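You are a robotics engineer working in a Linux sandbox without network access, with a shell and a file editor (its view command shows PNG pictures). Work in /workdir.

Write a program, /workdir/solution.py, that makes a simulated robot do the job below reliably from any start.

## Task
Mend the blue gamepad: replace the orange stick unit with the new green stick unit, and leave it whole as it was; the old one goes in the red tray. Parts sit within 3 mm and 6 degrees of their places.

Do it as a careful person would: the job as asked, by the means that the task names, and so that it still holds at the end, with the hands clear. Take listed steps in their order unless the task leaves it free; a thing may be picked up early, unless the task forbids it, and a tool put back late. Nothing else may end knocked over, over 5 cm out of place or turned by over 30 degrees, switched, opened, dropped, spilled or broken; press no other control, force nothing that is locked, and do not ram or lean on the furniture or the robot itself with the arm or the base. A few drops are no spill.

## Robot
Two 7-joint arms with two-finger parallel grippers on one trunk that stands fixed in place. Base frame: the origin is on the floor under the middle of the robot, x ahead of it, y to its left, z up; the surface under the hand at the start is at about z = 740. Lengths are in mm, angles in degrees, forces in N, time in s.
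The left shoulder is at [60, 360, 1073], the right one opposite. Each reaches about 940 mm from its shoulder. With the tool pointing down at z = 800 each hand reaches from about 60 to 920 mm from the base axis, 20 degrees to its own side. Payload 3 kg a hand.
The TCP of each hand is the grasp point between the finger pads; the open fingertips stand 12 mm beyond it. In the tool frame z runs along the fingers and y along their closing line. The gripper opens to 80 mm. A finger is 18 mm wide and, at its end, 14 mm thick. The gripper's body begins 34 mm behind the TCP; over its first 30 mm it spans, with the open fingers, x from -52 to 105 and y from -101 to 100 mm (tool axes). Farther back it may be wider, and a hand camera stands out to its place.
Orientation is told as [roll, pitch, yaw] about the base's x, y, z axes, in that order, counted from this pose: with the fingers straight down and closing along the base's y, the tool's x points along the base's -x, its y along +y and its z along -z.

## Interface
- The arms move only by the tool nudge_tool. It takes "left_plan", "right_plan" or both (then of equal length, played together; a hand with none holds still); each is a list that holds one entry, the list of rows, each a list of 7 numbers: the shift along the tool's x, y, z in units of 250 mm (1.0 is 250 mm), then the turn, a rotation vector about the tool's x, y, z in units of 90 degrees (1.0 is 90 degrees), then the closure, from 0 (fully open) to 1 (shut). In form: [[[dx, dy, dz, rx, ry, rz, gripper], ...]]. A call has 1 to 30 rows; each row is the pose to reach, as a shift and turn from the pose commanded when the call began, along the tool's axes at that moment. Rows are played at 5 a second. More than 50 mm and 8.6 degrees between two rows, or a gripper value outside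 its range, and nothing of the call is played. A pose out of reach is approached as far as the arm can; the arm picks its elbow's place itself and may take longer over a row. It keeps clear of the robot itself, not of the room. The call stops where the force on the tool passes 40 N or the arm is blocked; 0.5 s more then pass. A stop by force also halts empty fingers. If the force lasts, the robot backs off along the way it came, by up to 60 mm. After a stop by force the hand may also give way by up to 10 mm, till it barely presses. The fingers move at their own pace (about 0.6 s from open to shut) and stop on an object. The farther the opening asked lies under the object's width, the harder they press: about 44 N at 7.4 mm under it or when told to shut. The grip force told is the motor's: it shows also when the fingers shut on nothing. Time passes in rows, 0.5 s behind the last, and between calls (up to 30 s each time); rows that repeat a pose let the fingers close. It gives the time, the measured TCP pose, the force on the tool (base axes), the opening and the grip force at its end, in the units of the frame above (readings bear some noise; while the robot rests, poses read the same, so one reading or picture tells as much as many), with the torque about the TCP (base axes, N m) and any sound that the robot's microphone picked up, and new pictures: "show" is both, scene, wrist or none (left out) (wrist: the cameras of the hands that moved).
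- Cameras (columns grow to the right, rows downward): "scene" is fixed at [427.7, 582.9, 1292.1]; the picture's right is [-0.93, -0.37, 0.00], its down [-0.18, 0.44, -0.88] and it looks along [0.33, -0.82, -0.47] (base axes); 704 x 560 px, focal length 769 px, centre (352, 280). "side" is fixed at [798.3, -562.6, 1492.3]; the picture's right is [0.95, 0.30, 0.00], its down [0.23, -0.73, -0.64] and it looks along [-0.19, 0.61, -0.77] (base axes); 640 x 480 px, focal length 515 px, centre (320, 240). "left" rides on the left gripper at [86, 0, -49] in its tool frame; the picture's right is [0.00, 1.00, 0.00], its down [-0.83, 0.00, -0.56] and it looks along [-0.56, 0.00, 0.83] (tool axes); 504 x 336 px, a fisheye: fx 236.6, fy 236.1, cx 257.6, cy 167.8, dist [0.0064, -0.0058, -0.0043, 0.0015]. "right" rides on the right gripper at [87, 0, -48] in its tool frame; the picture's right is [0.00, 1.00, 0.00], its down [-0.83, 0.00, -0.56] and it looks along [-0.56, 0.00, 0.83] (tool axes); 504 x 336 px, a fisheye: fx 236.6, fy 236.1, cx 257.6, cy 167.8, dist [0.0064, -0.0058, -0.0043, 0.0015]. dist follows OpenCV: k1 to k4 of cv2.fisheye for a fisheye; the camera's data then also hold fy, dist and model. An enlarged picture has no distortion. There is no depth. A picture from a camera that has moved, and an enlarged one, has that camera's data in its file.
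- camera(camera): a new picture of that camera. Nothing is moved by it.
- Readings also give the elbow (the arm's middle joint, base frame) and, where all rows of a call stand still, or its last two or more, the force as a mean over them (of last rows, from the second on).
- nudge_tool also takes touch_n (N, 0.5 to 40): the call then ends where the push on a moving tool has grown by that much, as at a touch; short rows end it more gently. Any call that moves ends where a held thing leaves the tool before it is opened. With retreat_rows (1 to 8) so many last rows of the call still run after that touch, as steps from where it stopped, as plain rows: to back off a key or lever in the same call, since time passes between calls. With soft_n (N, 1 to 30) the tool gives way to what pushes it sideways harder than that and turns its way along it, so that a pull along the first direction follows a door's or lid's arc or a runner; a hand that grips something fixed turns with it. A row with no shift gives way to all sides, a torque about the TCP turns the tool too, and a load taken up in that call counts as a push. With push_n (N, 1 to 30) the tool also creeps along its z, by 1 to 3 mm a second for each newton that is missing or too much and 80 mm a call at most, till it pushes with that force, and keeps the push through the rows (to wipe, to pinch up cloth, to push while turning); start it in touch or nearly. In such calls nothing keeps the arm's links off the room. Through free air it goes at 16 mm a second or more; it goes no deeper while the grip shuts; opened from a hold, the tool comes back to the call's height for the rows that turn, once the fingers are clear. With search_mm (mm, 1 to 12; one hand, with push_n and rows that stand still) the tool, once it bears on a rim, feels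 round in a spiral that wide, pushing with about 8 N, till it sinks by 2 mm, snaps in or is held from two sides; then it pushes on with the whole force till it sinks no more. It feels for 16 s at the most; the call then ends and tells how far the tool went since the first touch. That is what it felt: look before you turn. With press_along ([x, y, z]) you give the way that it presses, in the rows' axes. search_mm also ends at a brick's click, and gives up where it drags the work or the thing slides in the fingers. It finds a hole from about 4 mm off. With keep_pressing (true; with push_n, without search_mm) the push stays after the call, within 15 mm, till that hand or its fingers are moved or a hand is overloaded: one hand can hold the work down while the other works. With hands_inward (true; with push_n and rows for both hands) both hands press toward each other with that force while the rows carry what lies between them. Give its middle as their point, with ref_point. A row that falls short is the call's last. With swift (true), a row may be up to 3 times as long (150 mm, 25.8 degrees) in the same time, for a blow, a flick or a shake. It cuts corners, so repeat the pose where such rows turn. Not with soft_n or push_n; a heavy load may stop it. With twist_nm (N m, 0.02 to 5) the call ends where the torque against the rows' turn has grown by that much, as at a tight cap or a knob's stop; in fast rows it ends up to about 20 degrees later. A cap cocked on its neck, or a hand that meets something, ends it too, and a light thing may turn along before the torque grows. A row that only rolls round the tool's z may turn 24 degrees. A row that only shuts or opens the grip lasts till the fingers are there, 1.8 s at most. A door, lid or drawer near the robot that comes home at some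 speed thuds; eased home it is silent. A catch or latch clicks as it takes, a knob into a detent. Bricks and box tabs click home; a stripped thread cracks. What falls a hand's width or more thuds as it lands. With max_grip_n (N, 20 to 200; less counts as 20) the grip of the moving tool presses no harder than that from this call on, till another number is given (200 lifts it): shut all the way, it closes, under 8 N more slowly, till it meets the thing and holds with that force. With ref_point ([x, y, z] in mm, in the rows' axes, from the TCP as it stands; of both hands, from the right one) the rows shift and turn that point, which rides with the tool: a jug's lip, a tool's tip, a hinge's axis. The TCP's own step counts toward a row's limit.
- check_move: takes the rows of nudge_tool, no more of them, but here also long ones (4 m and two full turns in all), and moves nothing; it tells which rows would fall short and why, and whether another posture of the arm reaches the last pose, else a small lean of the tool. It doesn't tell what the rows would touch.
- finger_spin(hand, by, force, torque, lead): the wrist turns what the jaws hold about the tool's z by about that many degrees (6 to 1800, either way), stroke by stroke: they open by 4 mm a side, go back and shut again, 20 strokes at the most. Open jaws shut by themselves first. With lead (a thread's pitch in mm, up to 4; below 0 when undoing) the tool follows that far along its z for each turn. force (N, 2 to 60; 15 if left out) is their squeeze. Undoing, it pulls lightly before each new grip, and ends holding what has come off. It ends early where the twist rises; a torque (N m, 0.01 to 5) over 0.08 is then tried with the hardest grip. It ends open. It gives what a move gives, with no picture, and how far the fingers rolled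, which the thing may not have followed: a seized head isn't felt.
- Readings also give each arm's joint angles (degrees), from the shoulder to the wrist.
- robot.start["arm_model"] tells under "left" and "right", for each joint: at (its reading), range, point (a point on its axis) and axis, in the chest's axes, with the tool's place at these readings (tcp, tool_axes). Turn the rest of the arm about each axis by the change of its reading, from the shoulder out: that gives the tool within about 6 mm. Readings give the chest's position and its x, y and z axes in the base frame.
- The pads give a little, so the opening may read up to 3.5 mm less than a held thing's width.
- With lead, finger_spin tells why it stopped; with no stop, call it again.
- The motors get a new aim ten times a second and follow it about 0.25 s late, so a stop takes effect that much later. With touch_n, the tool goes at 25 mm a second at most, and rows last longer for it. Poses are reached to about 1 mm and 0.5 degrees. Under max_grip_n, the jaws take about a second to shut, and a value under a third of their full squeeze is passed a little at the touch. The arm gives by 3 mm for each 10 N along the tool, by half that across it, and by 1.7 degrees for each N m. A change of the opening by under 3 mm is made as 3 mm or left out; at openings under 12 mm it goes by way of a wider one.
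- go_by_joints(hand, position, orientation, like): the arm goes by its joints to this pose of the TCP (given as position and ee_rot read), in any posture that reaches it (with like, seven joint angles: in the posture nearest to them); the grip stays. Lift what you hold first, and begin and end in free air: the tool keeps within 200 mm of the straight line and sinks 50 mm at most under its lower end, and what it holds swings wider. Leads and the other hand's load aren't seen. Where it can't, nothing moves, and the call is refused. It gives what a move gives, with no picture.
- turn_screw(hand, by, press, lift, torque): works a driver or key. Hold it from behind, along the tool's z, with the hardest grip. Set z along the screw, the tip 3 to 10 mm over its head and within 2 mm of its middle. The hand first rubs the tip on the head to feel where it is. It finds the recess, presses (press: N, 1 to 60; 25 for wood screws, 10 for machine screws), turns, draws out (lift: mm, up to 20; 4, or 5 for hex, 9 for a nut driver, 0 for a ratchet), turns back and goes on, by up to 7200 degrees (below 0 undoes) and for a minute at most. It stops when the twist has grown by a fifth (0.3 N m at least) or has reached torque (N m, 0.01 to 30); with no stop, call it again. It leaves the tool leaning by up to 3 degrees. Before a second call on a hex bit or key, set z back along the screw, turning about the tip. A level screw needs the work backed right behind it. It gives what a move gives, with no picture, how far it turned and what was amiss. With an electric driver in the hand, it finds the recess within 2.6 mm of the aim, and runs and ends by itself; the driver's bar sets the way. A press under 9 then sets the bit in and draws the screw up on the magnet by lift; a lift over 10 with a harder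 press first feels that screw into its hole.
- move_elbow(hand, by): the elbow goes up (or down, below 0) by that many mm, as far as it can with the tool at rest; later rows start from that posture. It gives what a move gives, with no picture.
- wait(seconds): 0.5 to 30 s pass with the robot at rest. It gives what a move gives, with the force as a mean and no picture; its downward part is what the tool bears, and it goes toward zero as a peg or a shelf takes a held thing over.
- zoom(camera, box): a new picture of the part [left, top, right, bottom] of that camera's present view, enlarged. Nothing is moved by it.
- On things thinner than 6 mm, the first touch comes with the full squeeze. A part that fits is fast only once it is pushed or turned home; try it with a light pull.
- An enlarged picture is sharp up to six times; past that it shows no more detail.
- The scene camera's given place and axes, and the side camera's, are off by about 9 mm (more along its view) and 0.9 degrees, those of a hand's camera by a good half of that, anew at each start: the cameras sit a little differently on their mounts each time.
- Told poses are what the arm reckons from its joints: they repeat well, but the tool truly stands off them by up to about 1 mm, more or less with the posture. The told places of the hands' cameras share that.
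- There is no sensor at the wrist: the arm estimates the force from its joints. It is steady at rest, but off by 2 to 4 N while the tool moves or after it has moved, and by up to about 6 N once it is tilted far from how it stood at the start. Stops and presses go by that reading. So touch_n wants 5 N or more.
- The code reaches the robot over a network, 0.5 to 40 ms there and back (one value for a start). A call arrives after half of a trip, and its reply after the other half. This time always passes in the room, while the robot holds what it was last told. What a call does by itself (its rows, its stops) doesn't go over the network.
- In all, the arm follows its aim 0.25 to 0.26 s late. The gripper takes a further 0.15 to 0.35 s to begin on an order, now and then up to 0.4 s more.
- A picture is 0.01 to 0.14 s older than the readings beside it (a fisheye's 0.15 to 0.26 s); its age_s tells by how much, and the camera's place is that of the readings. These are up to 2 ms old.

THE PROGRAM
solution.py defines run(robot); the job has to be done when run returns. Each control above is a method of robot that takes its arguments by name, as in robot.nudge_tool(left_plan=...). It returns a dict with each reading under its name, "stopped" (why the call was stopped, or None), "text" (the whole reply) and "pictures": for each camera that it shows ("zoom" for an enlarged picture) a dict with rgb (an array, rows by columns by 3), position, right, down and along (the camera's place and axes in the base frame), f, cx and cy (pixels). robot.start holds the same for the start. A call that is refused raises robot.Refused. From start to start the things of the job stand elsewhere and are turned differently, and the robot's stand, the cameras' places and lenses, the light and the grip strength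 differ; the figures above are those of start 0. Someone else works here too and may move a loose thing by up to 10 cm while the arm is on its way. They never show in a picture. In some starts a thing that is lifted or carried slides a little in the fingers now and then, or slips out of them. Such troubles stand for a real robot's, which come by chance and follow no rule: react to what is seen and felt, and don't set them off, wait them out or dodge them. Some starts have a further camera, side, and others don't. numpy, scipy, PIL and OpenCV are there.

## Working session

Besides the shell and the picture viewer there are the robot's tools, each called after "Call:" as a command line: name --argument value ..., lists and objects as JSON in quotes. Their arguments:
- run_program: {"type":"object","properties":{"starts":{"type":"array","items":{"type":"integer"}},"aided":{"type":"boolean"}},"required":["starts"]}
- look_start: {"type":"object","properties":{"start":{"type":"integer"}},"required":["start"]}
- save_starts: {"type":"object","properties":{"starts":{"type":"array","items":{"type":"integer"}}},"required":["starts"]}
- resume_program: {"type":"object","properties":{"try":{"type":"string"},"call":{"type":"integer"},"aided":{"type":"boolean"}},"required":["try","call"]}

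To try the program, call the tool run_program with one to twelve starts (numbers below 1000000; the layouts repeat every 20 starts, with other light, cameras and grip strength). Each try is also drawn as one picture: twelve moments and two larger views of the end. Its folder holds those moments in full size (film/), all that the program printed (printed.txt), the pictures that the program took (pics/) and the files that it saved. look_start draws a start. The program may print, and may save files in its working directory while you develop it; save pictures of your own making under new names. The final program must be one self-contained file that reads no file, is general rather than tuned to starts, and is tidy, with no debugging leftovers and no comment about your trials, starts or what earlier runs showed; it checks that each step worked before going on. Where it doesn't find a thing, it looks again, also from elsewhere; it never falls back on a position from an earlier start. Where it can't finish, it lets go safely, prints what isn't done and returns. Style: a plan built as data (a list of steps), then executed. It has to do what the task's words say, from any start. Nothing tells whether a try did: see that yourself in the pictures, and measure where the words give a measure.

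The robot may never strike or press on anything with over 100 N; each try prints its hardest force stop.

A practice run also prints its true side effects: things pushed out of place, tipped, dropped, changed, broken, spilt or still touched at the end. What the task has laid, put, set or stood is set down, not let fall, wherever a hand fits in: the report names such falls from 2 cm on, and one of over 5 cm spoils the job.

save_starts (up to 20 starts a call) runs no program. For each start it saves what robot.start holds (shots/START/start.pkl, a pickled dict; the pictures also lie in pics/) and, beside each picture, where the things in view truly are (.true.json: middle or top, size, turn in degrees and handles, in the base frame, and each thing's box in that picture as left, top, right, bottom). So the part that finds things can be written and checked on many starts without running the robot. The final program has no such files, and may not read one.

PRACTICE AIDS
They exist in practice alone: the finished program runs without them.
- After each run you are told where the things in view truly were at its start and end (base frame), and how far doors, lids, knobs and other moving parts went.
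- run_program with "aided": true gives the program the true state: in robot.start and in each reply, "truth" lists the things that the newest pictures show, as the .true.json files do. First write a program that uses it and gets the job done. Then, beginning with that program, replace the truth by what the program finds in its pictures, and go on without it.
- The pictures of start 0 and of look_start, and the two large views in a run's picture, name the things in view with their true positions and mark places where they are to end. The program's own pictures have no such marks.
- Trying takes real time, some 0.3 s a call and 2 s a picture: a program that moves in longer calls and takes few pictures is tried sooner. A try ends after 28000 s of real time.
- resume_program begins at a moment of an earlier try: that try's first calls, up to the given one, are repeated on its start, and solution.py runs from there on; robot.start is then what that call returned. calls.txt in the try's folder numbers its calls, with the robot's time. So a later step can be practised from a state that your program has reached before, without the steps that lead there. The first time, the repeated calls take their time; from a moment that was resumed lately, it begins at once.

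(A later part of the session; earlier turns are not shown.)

Call:
run_program --starts '[29,22]' --aided true

```text
start 29: the program ran to its end; ended at 249 s after 213 calls; force stops 0; side effects: none; picture: runs/025_start29/film.png
truly, at the start (base frame, mm): green stick unit middle [739.0, 257.0, 761.0], turned -125.0 degrees; black thumb grip middle [726.0, 68.0, 787.0], turned -90.0 degrees; black thumb grip middle [726.0, 33.0, 787.0], turned -90.0 degrees; stick cover middle [729.0, 50.0, 771.0], turned -90.0 degrees; mend tray top [810.0, -145.0, 750.0], turned -90.0 degrees; red tray middle [810.0, -145.0, 757.0], turned -90.0 degrees; blue gamepad middle [722.0, 50.0, 760.0], turned -90.0 degrees; brown work board middle [750.0, 50.0, 762.0], turned -90.0 degrees; blue jack plug middle [838.0, -376.0, 746.0], turned -90.0 degrees; blue patch lead middle [704.0, -478.0, 742.0]
truly, at the end (base frame, mm): green stick unit middle [645.0, 50.0, 761.0], turned -90.0 degrees; green stick unit middle [709.0, 30.0, 770.0], turned -57.0 degrees; black thumb grip middle [733.0, -74.0, 754.0], turned -90.0 degrees; black thumb grip middle [663.0, -164.0, 754.0], turned -90.0 degrees; stick cover middle [659.0, -80.0, 755.0], turned -90.0 degrees; orange stick unit middle [726.0, 68.0, 772.0], turned -90.0 degrees; mend tray top [810.0, -145.0, 750.0], turned -90.0 degrees; blue patch lead middle [704.0, -478.0, 742.0]; yellow patch lead middle [729.0, -478.0, 742.0]; white patch lead middle [754.0, -478.0, 742.0]; red patch lead middle [781.0, -478.0, 742.0]; green patch lead middle [808.0, -478.0, 742.0]; blue jack plug middle [838.0, -376.0, 746.0], turned -90.0 degrees
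Not done: bring old unit tray; bring new unit home; bring cover home; bring left thumb grip home; bring right thumb grip home; clear_hands

start 22: the program ran to its end; ended at 197 s after 165 calls; force stops 0; side effects: none; picture: runs/025_start22/film.png
truly, at the start (base frame, mm): green stick unit middle [759.0, 45.0, 761.0], turned -22.0 degrees; black thumb grip middle [676.0, 118.0, 787.0], turned -90.0 degrees; black thumb grip middle [676.0, 83.0, 787.0], turned -90.0 degrees; stick cover middle [679.0, 100.0, 771.0], turned -90.0 degrees; mend tray top [760.0, -95.0, 750.0], turned -90.0 degrees; red tray middle [760.0, -95.0, 757.0], turned -90.0 degrees; blue gamepad middle [671.0, 100.0, 760.0], turned -90.0 degrees; brown work board middle [700.0, 100.0, 762.0], turned -90.0 degrees; blue jack plug middle [788.0, -326.0, 746.0], turned -90.0 degrees; yellow jack plug middle [816.0, -344.0, 746.0], turned -90.0 degrees; blue patch lead middle [653.0, -428.0, 742.0]; yellow patch lead middle [679.0, -428.0, 742.0]; white patch lead middle [704.0, -428.0, 742.0]; red patch lead middle [731.0, -428.0, 742.0]; white jack plug middle [844.0, -362.0, 746.0], turned -90.0 degrees
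truly, at the end (base frame, mm): green stick unit middle [593.0, 99.0, 761.0], turned -95.0 degrees; green stick unit middle [659.0, 81.0, 770.0], turned -59.0 degrees; black thumb grip middle [683.0, -25.0, 754.0], turned -90.0 degrees; black thumb grip middle [615.0, -115.0, 754.0], turned -90.0 degrees; stick cover middle [609.0, -30.0, 755.0], turned -90.0 degrees; orange stick unit middle [676.0, 118.0, 772.0], turned -90.0 degrees; mend tray top [760.0, -95.0, 750.0], turned -90.0 degrees; blue patch lead middle [653.0, -428.0, 742.0]; yellow patch lead middle [679.0, -428.0, 742.0]; white patch lead middle [704.0, -428.0, 742.0]; red patch lead middle [731.0, -428.0, 742.0]; yellow cloth middle [649.0, 652.0, 763.0], its own corners [[647.0, 658.0, 741.0], [619.0, 557.0, 741.0], [631.0, 627.0, 800.0], [670.0, 770.0, 741.0]], 22% lying open; green patch lead middle [758.0, -428.0, 742.0]; blue jack plug middle [788.0, -530.0, 746.0], turned -90.0 degrees; blue jack plug middle [788.0, -326.0, 746.0], turned -90.0 degrees; yellow jack plug middle [816.0, -512.0, 746.0], turned -90.0 degrees
Not done: bring old unit tray; bring new unit home; bring cover home; bring left thumb grip home; bring right thumb grip home; clear_hands
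```

```bash
cd /workdir && sed -n '/===== cover board/,$p' runs/025_start22/log.txt | cut -c1-200 | head -48; grep -E "!!!" runs/025_start2[29]/log.txt | sort | uniq -c
```

```text
===== cover board
#102 t115 r 15 [ 480. -430. 1000.] y0p0 err [0.6 0.1 0.6] 0.2 F [-1  0 -1] o 36.0 g 0.1  
#103 t118 l 1 [479.8 430.1 999.9] y0p0 err [-0.2 -0.1 -0.1] 0.0 F [-2 -1  0] o 0.0 g 23.4  
#104 t121 l 16 [661.2 215.1 906.8] y90p60 err [-0.1  0.1 -0.4] 0.1 F [ 0 -3  0] o 0.0 g 22.6  
#105 t123 l 4 [661.2 155.1 794.8] y90p60 err [-0.2 -0.2  0.1] 0.1 F [ 1 -1  0] o 0.0 g 23.8  
#106 t124 l 4 [661.2 155.1 783.8] y90p60 err [ 0.7 -0.2  1.9] 0.1 F [ 1 -2  4] o 0.0 g 23.3 touch_n=5 
#107 t127 l 1 [661.4 155.  785.1] y90p60 err [ 3.3 -0.9  0.2] 0.7 F [ 2 -2 23] o 0.0 g 22.9 push_n=24 keep_pressing=True 
#109 t131 r 17 [679.1 100.1 804.5] y90p-15 err [-0.7  0.5  0.3] 0.2 F [-3 -1 -1] o 36.0 g 0.1  
#110 t133 r 1 [678.9 100.3 804.6] y90p-15 err [-0.7  0.   0.6] 0.2 F [-3  0 -1] o 58.0 g 0.1  
  view 23 right see_gamepad<line_up
     fit 0.90/589 [679.4 100.  747.1] y0.0 t0.0
#114 t135 r 1 [679.4 100.  799.6] y90p-15 err [-0.3 -0.3  0.1] 0.1 F [-2  0 -1] o 58.0 g 0.1  
#115 t136 r 3 [679.4 100.  787.2] y90p-15 err [ 0.1  0.2 -0.2] 0.1 F [ 1 -2  0] o 58.0 g 0.0 touch_n=8 
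#116 t138 r 1 [679.4 100.  787.1] y90p-15 err [-0.1  0.1  0.4] 0.1 F [-1 -3 -1] o 43.4 g 30.0 max_grip_n=45 
#117 t140 r 5 [679.4 100.1 799.2] y90p-15 err [-0.2 -0.4  0.2] 0.1 F [ 0  0 -2] o 43.4 g 30.1  ['heard: pop']
#118 t141 r 3 [679.3  99.9 823.3] y90p-15 err [ 0.3 -0.2  0.3] 0.1 F [-1  1 -3] o 43.4 g 29.7  
#119 t142 l 4 [664.7 154.1 813.3] y90p61 err [ -3.1   0.1 -11. ] 0.7 F [ 2 -2 -1] o 0.0 g 23.5  
#120 t144 l 3 [661.6 214.2 902.3] y90p60 err [ 0.   0.3 -0.1] 0.0 F [ 2 -2  0] o 0.0 g 23.1  
#121 t148 l 16 [ 480.  430. 1000.] y0p0 err [-0.4 -0.7 -0.9] 0.2 F [ 0 -1  0] o 0.0 g 22.7  
  view 24 right see_load:cover<take
     fit 0.92/299 [680.1  99.8 821.8] y-0.0 t0.3 held [ 0.4 -0.1  1.3][12. 12. 90.] stick[680,100,806]y-90t0 0.1s
#126 t151 r 9 [609.3 -30.8 784.1] y90p-15 err [ 0.   0.4 -0.8] 0.2 F [-1  0  0] o 43.4 g 29.7  
  view 25 right see_load:cover<put
     fit 0.91/299 [609.5 -30.5 781.9] y-0.2 t0.3 held [ 0.3 -0.1  1.3][12. 12. 90.] stick[609,-30,767]y-90t0 0.1s
#130 t154 r 1 [609.3 -30.9 781.1] y90p-15 err [0.  0.4 0. ] 0.3 F [-1  0  0] o 43.4 g 29.9  
#131 t155 r 3 [609.3 -30.9 770.6] y90p-15 err [0.3 0.7 1.8] 0.3 F [ 0  1 -1] o 43.4 g 29.9 touch_n=7 ['stopped in row 4 (right hand): touch']
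#132 t157 r 1 [609.6 -30.2 772.4] y90p-15 err [0. 0. 0.] 0.0 F [ 0  1 -2] o 58.3 g 0.0  
#133 t158 r 2 [609.6 -30.2 789.2] y90p-15 err [-0.2 -0.3  0. ] 0.0 F [-1  1 -2] o 58.3 g 0.1  
  view 26 right see_part:cover<release
     fit 1.00/360 [609.6 -30.  770.7] y-0.2 t0.0  stick[609,-30,755]y-90t0 0.2s
#136 t163 r 15 [679.4 100.  832.1] y0p0 err [-0.1 -0.1  0.7] 0.2 F [-2  0 -1] o 58.3 g 0.1  
  view 27 right see_gamepad<tell_units_apart
     fit 0.92/277 [679.1 100.1 747.2] y-0.0 t0.0
===== old unit tray
#140 t165 r 3 [676.1 117.8 812.6] y-0p0 err [-0.2 -0.1 -0.3] 0.2 F [-2  1  0] o 58.3 g 0.0  
#141 t167 r 1 [676.1 117.7 812.5] y0p0 err [-0.3 -0.1 -0.2] 0.2 F [-2  1  0] o 18.4 g 0.0  
  view 28 right see_gamepad<line_up
     fit 0.55/565 [679.4 100.  747.1] y-0.1 t0.0
#145 t169 r 1 [676.5 117.7 807.5] y-0p0 err [-0.3  0.6  0.7] 0.3 F [ 0 -1  0] o 18.4 g 0.0  
#146 t171 r 4 [676.5 117.7 787.1] y-0p0 err [1.  0.2 4.2] 0.4 F [0 0 7] o 18.6 g 0.6 touch_n=8 
!!!!! the fingers met something on the way to the old unit
PRINT bring: the fingers met something on the way to the old unit
#149 t175 r 6 [677.5 117.9 831.3] y0p-0 err [-0.4 -0.6 -4.1] 0.4 F [-2 -1 -1] o 18.4 g 0.1  
===== old unit tray
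#150 t176 r 5 [636.5 117.7 926.7] y0p0 err [ 0.   0.4 -0.4] 0.0 F [ 0  0 -2] o 18.4 g 0.1  
  view 29 right lookouts<search
  view 30 right recognise:old_unit<search
     fit 0.94/104 [694.3 117.9 760.9] y0.7 t112.8  orange[676,118,772]y-90t0 2.5s
      1 runs/025_start22/log.txt:!!!!! the fingers met something on the way to the old unit
      5 runs/025_start22/log.txt:!!!!! the old unit lies where no hand can take it
      1 runs/025_start29/log.txt:!!!!! the fingers met something on the way to the old unit
      5 runs/025_start29/log.txt:!!!!! the old unit lies where no hand can take it
```

```bash
cd /workdir; cat build.sh; wc -l src/*.py; cat src/p6_job.py
```

```text
#!/bin/bash
# usage: build.sh [test-file]   (no argument: the clean program; "dev": with logging)
cd /workdir
cat src/p*.py > solution.py
if [ -n "$1" ]; then cat dev/tail_hooks.py >> solution.py; cat dev/$1.py >> solution.py; fi
python3 -c "import ast;ast.parse(open('/workdir/solution.py').read())"
  113 src/p1_geometry.py
  233 src/p2_vision.py
   69 src/p3_shapes.py
   83 src/p4_finding.py
  107 src/p5_hand.py
   78 src/p5_parts.py
  570 src/p6_job.py
 1253 total
# ---------------------------------------------------------------- the job

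SURE = 0.6          # the share of an outline that has to lie on edges for a thing to count as seen
PITCHES = (-32, -20, -10, 0, 10, 20, 35, 52)    # as far as a hand can lean with its tips on the board
LOOKOUTS = ((-40, 0, 180), (-80, 0, 250), (40, -50, 190), (-10, 150, 210), (-10, -170, 210), (-170, 0, 190))
SPARE_BERTHS = ((-60, 150), (-65, -190))        # from the gamepad, like the parts' own


class Job:
    def __init__(self, robot):
        self.left, self.right = self.hands = Hand(robot, 'left'), Hand(robot, 'right')
        self.parts = {part.name: part for part in (
            ThumbGrip('right thumb grip', THUMB, ['black'], (-65, -215)),
            ThumbGrip('left thumb grip', THUMB, ['black'], (5, -125)),
            Cover('cover', COVER, ['white', 'orange'], (-70, -130)),
            StickUnit('old unit', unit_shape('orange'), ['orange'], (-85, 0)),
            StickUnit('new unit', unit_shape('green'), ['green'], (-85, 0)),
            StickUnit('sound unit', unit_shape('green'), ['green']))}
        for name, seat in (('right thumb grip', SOCKETS[0] @ THUMB_SEAT), ('left thumb grip', SOCKETS[1] @ THUMB_SEAT),
                           ('cover', COVER_SEAT)):
            self.parts[name].seat = self.parts[name].home = self.parts[name].on(seat)
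        self.gamepad = self.board = self.tray = self.overview = None
        self.level = 745.0      # of the board; a guess until it has been measured
        self.steadying = False

    # ------------------------------------------------------------ what is known

    def set_gamepad(self, pose):
        self.gamepad = pose
        for part in self.parts.values():
            if part.seat:
                part.pose = pose @ part.seat

    def gamepad_body(self, leeway=(0,) * 6, without=None):
        mounted = [moved(part.solids, part.seat) for part in self.parts.values() if part.seat and part is not without]
        return Body(sum(mounted, GAMEPAD), self.gamepad, leeway)

    def loose_parts(self, without=None):
        return [part for part in self.parts.values() if part.pose and not part.seat and part is not without]

    def surroundings(self, without=None):
        """All that is known to stand on the bench."""
        if not (self.gamepad and self.tray):
            return []
        fixtures = [Body(solids, upright([*patch.pose.p[:2], self.level], patch.pose.yaw))
                    for solids, patch in ((BENCH, self.board), (TRAY, self.tray))]
        loose = [Body(part.solids, part.pose) for part in self.loose_parts(without)]
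        return fixtures + loose + [self.gamepad_body(without=without)]

    def in_sight(self, without):
        """Those surroundings that may hide a part."""
        return self.surroundings(without)[1:]

    def bare_place(self, part, berth):
        taken = [(other.pose @ other.centre, 0.7 * other.room) for other in self.loose_parts(part)]
        spot = bare_spot(self.overview, self.board, self.gamepad @ [*berth, 0], part.room, taken)
        return upright([*spot[:2], self.level], self.gamepad.yaw)

    # ------------------------------------------------------------ moving about

    def go(self, hand, goal, exactly=True):
        """Takes a hand to a pose: an empty one high over everything, a loaded one slowly and low."""
        pace = 22 if hand.load else 40
        way = between(hand.aim, goal, pace)
        if np.linalg.norm((goal.p - hand.aim.p)[:2]) > 6 or np.abs(turn_vector(goal.R @ hand.aim.R.T)).max() > 12:
            points, bodies = hand_points(hand.opening), self.surroundings()
            if hand.load:
                points = np.r_[points, hand.load.held @ hand.load.box]
            floor = self.level + (12 if hand.load else 52)
            crossing = [hand.aim] + way
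            lacking = [max(0, floor - (pose @ points)[:, 2].min(), -headway(pose @ points, bodies, 8).min())
                       for pose in crossing]
            heights = [pose.p[2] for pose in crossing] + maximum_filter1d(np.array(lacking, float), 3)
            heights = np.minimum(np.maximum.accumulate(heights), np.maximum.accumulate(heights[::-1])[::-1])
            stops = [hand.aim] + [Pose([*pose.p[:2], z], pose.R) for pose, z in zip(crossing, heights)] + [goal]
            way = [pose for leg in zip(stops, stops[1:]) for pose in between(*leg, pace + 4)]
        if not hand.follow(way) and (exactly or hand.reply['stopped']):
            raise Trouble(f'the {hand.side} hand did not get where it was sent')

    def withdraw(self, hand):
        if np.linalg.norm(hand.aim.p - hand.rest.p) > 5:
            self.go(hand, hand.rest)

    def call(self, hand):
        """Makes room for a hand to work."""
        if not self.steadying:
            self.withdraw(self.left if hand is self.right else self.right)
        if self.right.calibrated and not hand.calibrated:
            self.calibrate(hand)
        return hand

    def hand_for(self, point):
        return self.right if np.linalg.norm((point - self.right.shoulder)[:2]) < 820 else self.left

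    # ------------------------------------------------------------ looking

    def lookouts(self, about):
        """Wide pictures of the bench round a point, from one place after another."""
        for shift in LOOKOUTS:
            hand = self.call(self.hand_for(about + shift) if self.right.calibrated else self.right)
            self.go(hand, Pose(about + shift, DOWNWARD), exactly=False)
            yield hand, hand.look_wide()

    def find_things(self, view):
        """Finds the board, the tray and, roughly, the gamepad; tells whether all are there."""
        boards = patches(view, 'board', self.level, (400, 800), 3)
        if not boards:
            return False
        board = min(boards, key=lambda patch: abs(patch.size[0] - 260))
        blue = [patch.points for patch in patches(view, 'blue', self.level + 15, (30, 220), 5)
                if board.reaches(patch.pose.p, -15)]
        trays = [patch for patch in patches(view, 'red', self.level + 20, (85, 135), 3)
                 if board.reaches(patch.pose.p, 40)]
        if not (blue and trays):
            return False
        shell = Patch(np.concatenate(blue))
        if not 130 < shell.size[1] < 200:
            return False
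        self.board, self.tray = board, trays[0]
        self.set_gamepad(upright([*(shell.pose @ [10, 0, 0])[:2], self.level], shell.pose.yaw))
        return True

    def survey(self):
        """Finds the board, the tray and the gamepad."""
        about = self.gamepad.p + 70 * UP if self.gamepad else np.array([640, -40, 820])
        view = next((view for _, view in self.lookouts(about) if self.find_things(view)), None)
        if not view:
            raise Trouble('the board, the gamepad and the tray were not all seen')
        if not self.right.calibrated:
            self.calibrate(self.right)
            self.find_things(view)
        self.go(self.call(self.right), Pose(self.gamepad @ [-10, 0, 105], pointing(self.gamepad.yaw)), exactly=False)
        self.see_gamepad(self.right, 14)
        self.overview = view

    def calibrate(self, hand):
        """Finds how a camera sits on its hand, from the hand's own pads and the gamepad."""
        middle, mount = self.gamepad @ [0, 0, 30], hand.camera.pose
        self.go(hand, Pose(middle + [-20, 0, 110], DOWNWARD), exactly=False)
        hand.look_wide()
        hand.set_jaws(80)
        wide_open = hand.look(hand.pose.p, 65)
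        hand.set_jaws(0)
        shut = hand.look(hand.pose.p, 30)
        hand.set_jaws(36)
        wide_open.hand, shut.hand = hand_shape(80), hand_shape(0)
        gamepad = self.gamepad_body((15, 15, 9, 0, 0, 3))
        sights = [(hand.look(middle, 90), gamepad), (shut, shut.hand)]

        def likeness(depth):
            hand.camera.pose = mount @ Pose([0, 0, depth])
            return Outline(*sights[0]).slide(24) + Outline(wide_open, wide_open.hand).slide(12)

        hand.camera.pose = mount @ Pose([0, 0, max(range(-28, 29, 4), key=likeness)])
        fit(sights[:1], slack=24)
        fit(sights, slack=8, camera=hand.camera)
        if hand is self.right:
            self.set_gamepad(gamepad.pose)
            self.go(hand, Pose(self.gamepad @ [0, -10, 120], pointing(90)), exactly=False)
            sights.append((hand.look(self.gamepad @ [0, 0, 30], 80), self.gamepad_body((9, 9, 9, 0, 0, 3))))
            fit(sights, slack=10, camera=hand.camera)
        sights.append((wide_open, wide_open.hand))
        for slack in (3, 0):
            fit(sights, slack=slack, camera=hand.camera)
        if min(body.match for _, body in sights) < 0.55:
            hand.camera.pose, self.overview = mount, None
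            raise Trouble(f'the {hand.side} camera could not be calibrated')
        hand.calibrated = True
        if hand is self.right:
            self.level = np.mean([body.pose.p[2] for _, body in sights if not body.held])

    def see_gamepad(self, hand, slack=3.0):
        """Measures the gamepad anew from where the hand is."""
        view = hand.look(self.gamepad @ [5, 0, 28], 72)
        body = self.gamepad_body((slack, slack, 0.4, 0, 0, 2))
        others = [Body(hand.load.solids, hand.load.held, held=True)] if hand.load else []
        fit([(view, body)], others, slack)
        fit([(view, body)], others)
        if body.match < 0.5:
            self.overview = None
            raise Trouble('the gamepad is not where it was')
        self.set_gamepad(body.pose)
        return view

    def see_part(self, hand, part, slack=5.0):
        """Measures a part anew from where the hand is; tells whether it is still there."""
        view = hand.look(part.pose @ part.centre, part.room)
        spin = 5 * bool(part.period)
        if part.seat or part.pose.tilt < 0.1:
            leeway = (4, 4, 1 if part.period else 0.1, 0, 0, spin)
        else:
            leeway, slack = (5, 5, 3, 5, 5, 5), max(slack, 9)
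        body = best_fit(view, part.solids, [part.pose], leeway, slack, self.in_sight(part))
        if body.match >= SURE:
            part.pose = body.pose
        return body.match >= SURE

    def see_load(self, hand):
        """Measures how the part lies in the fingers."""
        part = hand.load
        view = hand.look(hand.pose @ part.held @ part.centre, part.room)
        if not hand.grips:
            raise Trouble(f'the {part.name} has slipped out of the fingers')
        body = best_fit(view, part.solids, [part.held], part.play, 5.0, held=True)
        if body.match >= SURE:
            part.held = body.pose

    def see_tray(self, hand, point):
        """Tells whether the tray's red floor lies all round a point."""
        view = hand.look_wide()
        ring = [[*point[:2], self.level + 4] + turn(angle * UP) @ [22, 0, 0] for angle in range(0, 360, 15)]
        return colour_at(view, 'red', ring).mean() > 0.65

    def identify(self, view, part, point, tilts):
        """The best fit of a part, lying at one of the tilts, on the sight line through a point."""
        eye, guesses = view.eye.p, []
        line = eye + np.outer(np.linspace(0.6, 1.1, 100), point - eye)
        heights = headway(line, self.surroundings(part), 0)
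        below = (line[:, 2] - heights)[np.argmax(heights < 18)]
        for floor in [below] + [self.level] * int(below > self.level + 3):
            for axes in part.attitudes(tilts):
                z = floor - ((part.points - part.centre) @ axes[2]).min()
                guesses.append(Pose(eye + (point - eye) * (z - eye[2]) / (point[2] - eye[2]) - axes @ part.centre, axes))
        return best_fit(view, part.solids, guesses, (9, 9, 3, 9, 9, 9), 18, self.in_sight(part))

    def recognise(self, hand, view, part, about):
        """Looks closer at whatever has a part's colour in a wide picture; gives the part's pose or None."""
        points = [patch.pose.p for colour in part.colours
                  for patch in patches(view, colour, self.level + 10, SIZES[colour], 5)
                  if self.board.reaches(patch.pose.p, 120) and (self.board.pose.inverse() @ patch.pose.p)[0] < 160]
        points = spaced(sorted(points, key=lambda point: np.linalg.norm(point - about)), 14)
        known = [other.pose @ other.centre for other in self.parts.values() if other.pose]
        views, found = {}, []
        for tilts, enough, tries in ((part.rests, 0.82, 8), ((20, 42, 66, 114, 138, 160), 0.7, 3)):
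            order = np.argsort([-body.match for body in found]) if found else range(len(points))
            for index in order[:tries]:
                if index not in views:
                    views[index] = hand.look(points[index], part.room + 18)
                body = self.identify(views[index], part, points[index], tilts)
                if any(np.linalg.norm(body.pose @ part.centre - other) < 9 for other in known):
                    body.match = 0.0
                found.append(body)
                if body.match > 0.82:
                    return body.pose
        best = max(found, key=lambda body: body.match, default=None)
        return best.pose if best and best.match > 0.68 else None

    def search(self, part):
        """Looks over the bench for a part whose place is not known."""
        about = self.gamepad @ [20, 50, 60] if part.last is None else np.r_[part.last[:2], self.level]
        for hand, view in self.lookouts(about):
            part.pose = self.recognise(hand, view, part, about)
            if part.pose:
                if part.home and part.lies_at(self.gamepad @ part.home, 3, 6):
                    part.seat = part.home
                    self.set_gamepad(self.gamepad)
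                standing = part.on(upright([*part.pose.p[:2], self.level], part.pose.yaw))
                if part.lies_at(standing, 2, 5):
                    part.pose = standing
                return
        raise Trouble(f'the {part.name} is nowhere to be seen')

    def tell_units_apart(self):
        """Finds out which socket holds the orange unit."""
        hand = self.call(self.right)
        old, new, sound = (self.parts[name] for name in ('old unit', 'new unit', 'sound unit'))
        self.go(hand, Pose(self.gamepad @ [0, 0, 85], pointing(self.gamepad.yaw)), exactly=False)
        view = self.see_gamepad(hand)
        rows, columns = np.nonzero(coloured(view, 'orange'))
        spots = self.gamepad.inverse() @ view.on_level(np.c_[columns, rows], self.level + 20)
        counts = [(np.abs(spots - socket.p)[:, :2] < 14).all(axis=1).sum() for socket in SOCKETS]
        if max(counts) < 3 * min(counts) + 50:
            raise Trouble('the orange unit cannot be told from the other')
        worn = int(np.argmax(counts))
        old.seat = old.home = new.home = old.on(SOCKETS[worn])
        sound.seat = sound.on(SOCKETS[1 - worn])
        self.set_gamepad(self.gamepad)

    # ------------------------------------------------------------ choosing how to grip and to set down

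    def cleared(self, pose, opening, bodies, most):
        """The pose, raised by up to `most` mm so that the hand touches nothing; None if that is too little."""
        lacking = -headway(pose @ hand_points(opening), bodies, 0.8).min()
        return pose.shifted(max(lacking, 0) * UP) if lacking <= most else None

    def plan_grip(self, part):
        """The hand, the hold and the tool's pose for taking a part. One that lies askew is taken
        so that the wrist can swing it as near to upright as possible."""
        askew = part.pose.tilt > 6
        anchor = part.pose @ [0, 0, part.core * askew]
        anchor[2] = max(anchor[2], (part.pose @ part.points)[:, 2].max() - 20)
        usual = (part.pose if part.period and part.pose.tilt < 40 else self.gamepad).yaw + part.yaw
        options = []
        for yaw in wrap(usual + np.arange(0, 360, 5)):
            for pitch in PITCHES if abs(yaw) < 100 else ():
                local = pointing(yaw, pitch).T @ part.pose.R
                lean = pitch_of(local[:, 2])
                for rank, hold in enumerate(part.holds):
                    skew = np.degrees(np.arccos(min(1, abs(local[1] @ hold.line))) if hold.line
                                      else np.arcsin(min(1, abs(local[1, 2]))))
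                    cost = (3 * max(lean - PITCHES[-1], PITCHES[0] - lean, 0) + min(abs(lean), 60) + 0.3 * abs(pitch)
                            + 3 * skew + 40 * rank + 0.3 * abs(wrap(yaw - usual, part.period or 360)))
                    if skew < 25:
                        options += [(cost + 45 * (hand is self.left), hand, hold, yaw, pitch) for hand in self.hands]
        if self.steadying:
            options = [(0, self.right, part.holds[0], usual, -15)]
        bodies = self.surroundings(part)
        for _, hand, hold, yaw, pitch in sorted(options, key=lambda option: option[0]):
            grip = Pose(anchor, pointing(yaw, pitch))
            if np.linalg.norm(grip @ [0, 0, -210] - hand.shoulder) < 805:
                grip = self.cleared(grip, hold.gap, bodies, 12 if askew else 3)
                if grip and hand.reaches(grip):
                    return hand, hold, grip
        raise Trouble(f'the {part.name} lies where no hand can take it')

    def placements(self, hand, where):
        """Poses in which a hand can set its part down, the best first."""
        part = hand.load
        lean = pitch_of(part.held.R[:, 2])
        if where == 'board':
            places = [part.on(self.bare_place(part, berth)) for berth in (part.berth, *SPARE_BERTHS)]
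            pitches = {np.clip(lean, low, high) for low, high in zip(PITCHES[:3], PITCHES[::-1])}
        else:
            places = [self.gamepad @ part.home if where == 'home' else
                      part.on(upright([*self.tray.pose.p[:2], self.level + 4], self.gamepad.yaw))]
            pitches = [lean] if abs(lean) < 26 else []
        twist = (Pose(R=pointing(0, lean)) @ part.held).yaw if part.period else -part.yaw
        step = part.period if part.period and where == 'home' else 15
        options = [(40 * rank + 4 * abs(lean - pitch) + 0.5 * abs(wrap(spin, 180)) + 0.1 * abs(yaw - part.yaw),
                    place, pointing(yaw, pitch))
                   for rank, place in enumerate(places) for pitch in pitches for spin in range(0, 360, step)
                   for yaw in [wrap(place.yaw - twist + spin)] if abs(yaw) < 105]
        bodies = self.surroundings()
        for _, place, axes in sorted(options, key=lambda option: option[0]):
            carried = Pose(R=axes) @ part.held
            shift = place @ part.centre - carried @ part.centre
            shift[2] = place.p[2] - part.height - (carried @ part.points)[:, 2].min()
            goal = Pose(shift, axes)
            cleared = self.cleared(goal, part.hold.gap, bodies, 5 if where == 'board' else 2.5)
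            if cleared and hand.reaches(cleared):
                yield cleared if where == 'board' else goal

    def placement(self, hand, where):
        goal = next(self.placements(hand, where), None)
        if not goal:
            raise Trouble(f'the {hand.load.name} cannot be set down as it is held')
        return goal

    # ------------------------------------------------------------ handling

    def steady_gamepad(self):
        """The left hand presses the gamepad down on the bare shell beside the cover."""
        hand = self.left
        self.withdraw(self.right)
        hand.set_jaws(0)
        axes = pointing(self.gamepad.yaw + 90, 60)
        touch = Pose(self.gamepad @ [-18, 49, 26] - 12 * axes[:, 2] + 9 * axes[:, 0], axes)
        self.go(hand, touch.shifted([0, 60, 120]))
        self.steadying = True
        hand.move(touch.shifted(8 * UP))
        hand.move(touch.shifted(-3 * UP), pace=3, touch_n=5)
        hand.move(hand.aim, dwell=8, push_n=24, keep_pressing=True, press_along=list(axes.T @ -UP))
        if abs(hand.pose.p[2] - touch.p[2]) > 5:
            self.overview = None
            raise Trouble('the left hand does not rest on the gamepad')

    def free_gamepad(self):
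        if self.steadying:
            self.steadying = False
            self.left.rise(28, pace=8)
            self.left.move(self.left.aim.shifted([0, 60, 100]))
            self.withdraw(self.left)

    def line_up(self, part):
        """Brings a hand over a part and measures it from there; gives the grip to take it with."""
        hand, hold, grip = self.plan_grip(part)
        for _ in range(3):
            top = (part.pose @ part.points)[:, 2].max()
            pitch = pitch_of(grip.R[2])
            hover = Pose([*grip.p[:2], top + 24], grip.R @ turn([0, np.clip(pitch, -15, 15) - pitch, 0]))
            self.go(self.call(hand), hover, exactly=False)
            hand.set_jaws(hold.gap)
            if part.seat:
                self.see_gamepad(hand)
            elif not self.see_part(hand, part):
                part.lose(part.pose.p)
                raise Trouble(f'the {part.name} is no longer where it was')
            looker, (hand, hold, grip) = hand, self.plan_grip(part)
            if hand is looker and np.linalg.norm((grip.p - hover.p)[:2]) < 4:
                break
        return self.call(hand), hold, grip

    def take(self, part):
        if part.seat and isinstance(part, Cover):
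            self.steady_gamepad()
        hand, hold, grip = self.line_up(part)
        hand.set_jaws(hold.gap)
        self.go(hand, Pose([*grip.p[:2], (part.pose @ part.points)[:, 2].max() + 19], grip.R))
        hand.move(grip, pace=6, touch_n=8)
        if np.linalg.norm(hand.pose.p - grip.p) > 2.5:
            part.lose(part.pose.p)
            raise Trouble(f'the fingers met something on the way to the {part.name}')
        hand.set_jaws(hold.shut, max_grip_n=45)
        if not hand.grips or abs(hand.opening - hold.width) > 3:
            hand.set_jaws(hold.gap)
            part.lose(part.pose.p)
            raise Trouble(f'the fingers did not shut on the {part.name}')
        hand.load, part.hold, part.held = part, hold, squared(hand.pose.inverse() @ part.pose, hold.line)
        mounted = part.seat
        part.lose(part.pose.p)
        if not (hand.rise(12, pace=3) and (not mounted or hand.rise(24, pace=12))):
            raise Trouble(f'the {part.name} did not come up with the hand')
        self.free_gamepad()
        self.see_load(hand)
        return hand

    def put(self, hand, where):
        part = hand.load
        lift = {'home': part.lift, 'tray': 24, 'board': 12}[where]
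        hover = self.placement(hand, where).shifted(lift * UP)
        if where == 'home':
            self.go(hand, hover.shifted(-1.75 * part.lift * hover.R[:, 0] + 30 * UP), exactly=False)
            self.see_gamepad(hand)
            hover = self.placement(hand, where).shifted(lift * UP)
        self.go(hand, hover)
        if where == 'tray' and not self.see_tray(hand, hand.pose @ part.held @ part.centre):
            self.overview = None
            raise Trouble('the tray is not where it was')
        self.see_load(hand)
        goal = self.placement(hand, where)
        self.go(hand, goal.shifted((lift - 3) * UP))
        hand.move(goal.shifted(-1.5 * UP), pace=4, touch_n=7)
        allowed = goal.p[2] + (part.proud if where == 'home' else 4)
        for feeling in ({}, {'search_mm': 2}) if where == 'home' else ():
            if hand.grips and hand.pose.p[2] > allowed:
                hand.push(12, **feeling)
        if not hand.grips or hand.pose.p[2] > allowed:
            raise Trouble(f'the {part.name} did not go down into its place')
        self.release(hand, goal @ part.held)
        if where == 'home':
            self.seat(hand, part)

    def release(self, hand, place):
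        """Lets go of the part at a place and sees that it stays there."""
        part = hand.load
        hand.set_jaws(part.hold.gap)
        hand.rise((place @ part.points)[:, 2].max() + 24 - hand.aim.p[2])
        hand.load, part.pose = None, upright(place.p, place.yaw)
        if place.tilt < 20 and self.see_part(hand, part):
            return
        part.lose(place.p)
        hand.set_jaws(part.hold.shut)
        if hand.grips:
            hand.load = part
            raise Trouble(f'the {part.name} clings to a finger')

    def seat(self, hand, part):
        """Presses on top of a part on the gamepad with the shut fingers, and checks how it sits."""
        home = self.gamepad @ part.home
        if part.pose and part.press and part.lies_at(home, 7, 10):
            top = Pose(home @ [0, 0, part.top + 12], hand.aim.R @ turn([0, -pitch_of(hand.aim.R[2]), 0]))
            hand.set_jaws(0)
            self.go(hand, top.shifted(12 * UP))
            hand.move(top.shifted(-3 * UP), pace=3, touch_n=6)
            if isinstance(part, Cover):
                for force in (part.press, 30, 30):
                    if not hand.snapped:
                        hand.push(force, soft_n=1.5)
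            else:
                hand.push(part.press)
            hand.move(top.shifted(16 * UP), pace=15)
            hand.set_jaws(60)
            part.pose = home
            if not self.see_part(hand, part):
                part.pose = None
        if not (part.pose and part.lies_at(home, 2.2, 5)):
            part.lose(home.p)
            raise Trouble(f'the {part.name} is not seen in its place')
        part.seat = part.home
        if isinstance(part, Cover) and not hand.snapped:
            raise Trouble('the cover has not snapped in')

    def bring(self, name, where):
        """Takes a part to its place: on the 'board', in the 'tray' or 'home' on the gamepad.
        A part that is not held fit for that place is first stood on the board."""
        part = self.parts[name]
        for _ in range(5):
            hand = next((hand for hand in self.hands if hand.load is part), None)
            if not hand:
                if not part.pose:
                    self.search(part)
                if where == 'tray' and self.tray.reaches(part.pose @ part.centre, -12):
                    return
                hand = self.take(part)
                hand.snapped = False
            stop = where if next(self.placements(hand, where), None) else 'board'
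            self.put(hand, stop)
            if stop == where and part.pose:
                return
        raise Trouble(f'the {name} did not stay upright')

    def clear_hands(self):
        for hand in self.hands:
            self.withdraw(hand)

    # ------------------------------------------------------------ when a step has failed

    def recover(self):
        """Notes what has slipped away, and lifts the hands off the work."""
        self.free_gamepad()
        for hand in self.hands:
            hand.read(hand.robot.wait(seconds=0.5))
            if hand.load and not hand.grips:
                hand.load.lose(hand.pose.p)
                hand.load = None
            if hand.pose.p[2] < self.level + 90:
                hand.rise(hand.load.lift if hand.load else 40, pace=8)

    def give_up(self):
        """Sets down whatever is held and takes the hands away."""
        quietly = suppress(Trouble, self.right.robot.Refused)
        with quietly:
            self.recover()
        for hand in self.hands:
            if hand.load:
                with quietly:
                    self.put(hand, 'board')
            if hand.load and hand.grips:
                hand.move(Pose([*hand.aim.p[:2], self.level], hand.aim.R), pace=5, touch_n=6)
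                hand.set_jaws(hand.load.hold.gap)
                hand.rise(50)
            hand.load = None
            with quietly:
                self.withdraw(hand)


PLAN = [
    ('bring', 'new unit', 'board'),
    ('bring', 'right thumb grip', 'board'),
    ('bring', 'left thumb grip', 'board'),
    ('bring', 'cover', 'board'),
    ('tell_units_apart',),
    ('bring', 'old unit', 'tray'),
    ('bring', 'new unit', 'home'),
    ('bring', 'cover', 'home'),
    ('bring', 'left thumb grip', 'home'),
    ('bring', 'right thumb grip', 'home'),
    ('clear_hands',),
]
ATTEMPTS = 6


def run(robot):
    job = Job(robot)
    for number, (action, *arguments) in enumerate(PLAN):
        for attempt in range(ATTEMPTS):
            try:
                if attempt:
                    job.recover()
                if not job.overview:
                    job.survey()
                getattr(job, action)(*arguments)
                break
            except (Trouble, robot.Refused) as trouble:
                print(f'{action}: {trouble}')
        else:
            job.give_up()
            print('Not done:', '; '.join(' '.join(step) for step in PLAN[number:]))
            return
    print('The gamepad is mended.')
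```

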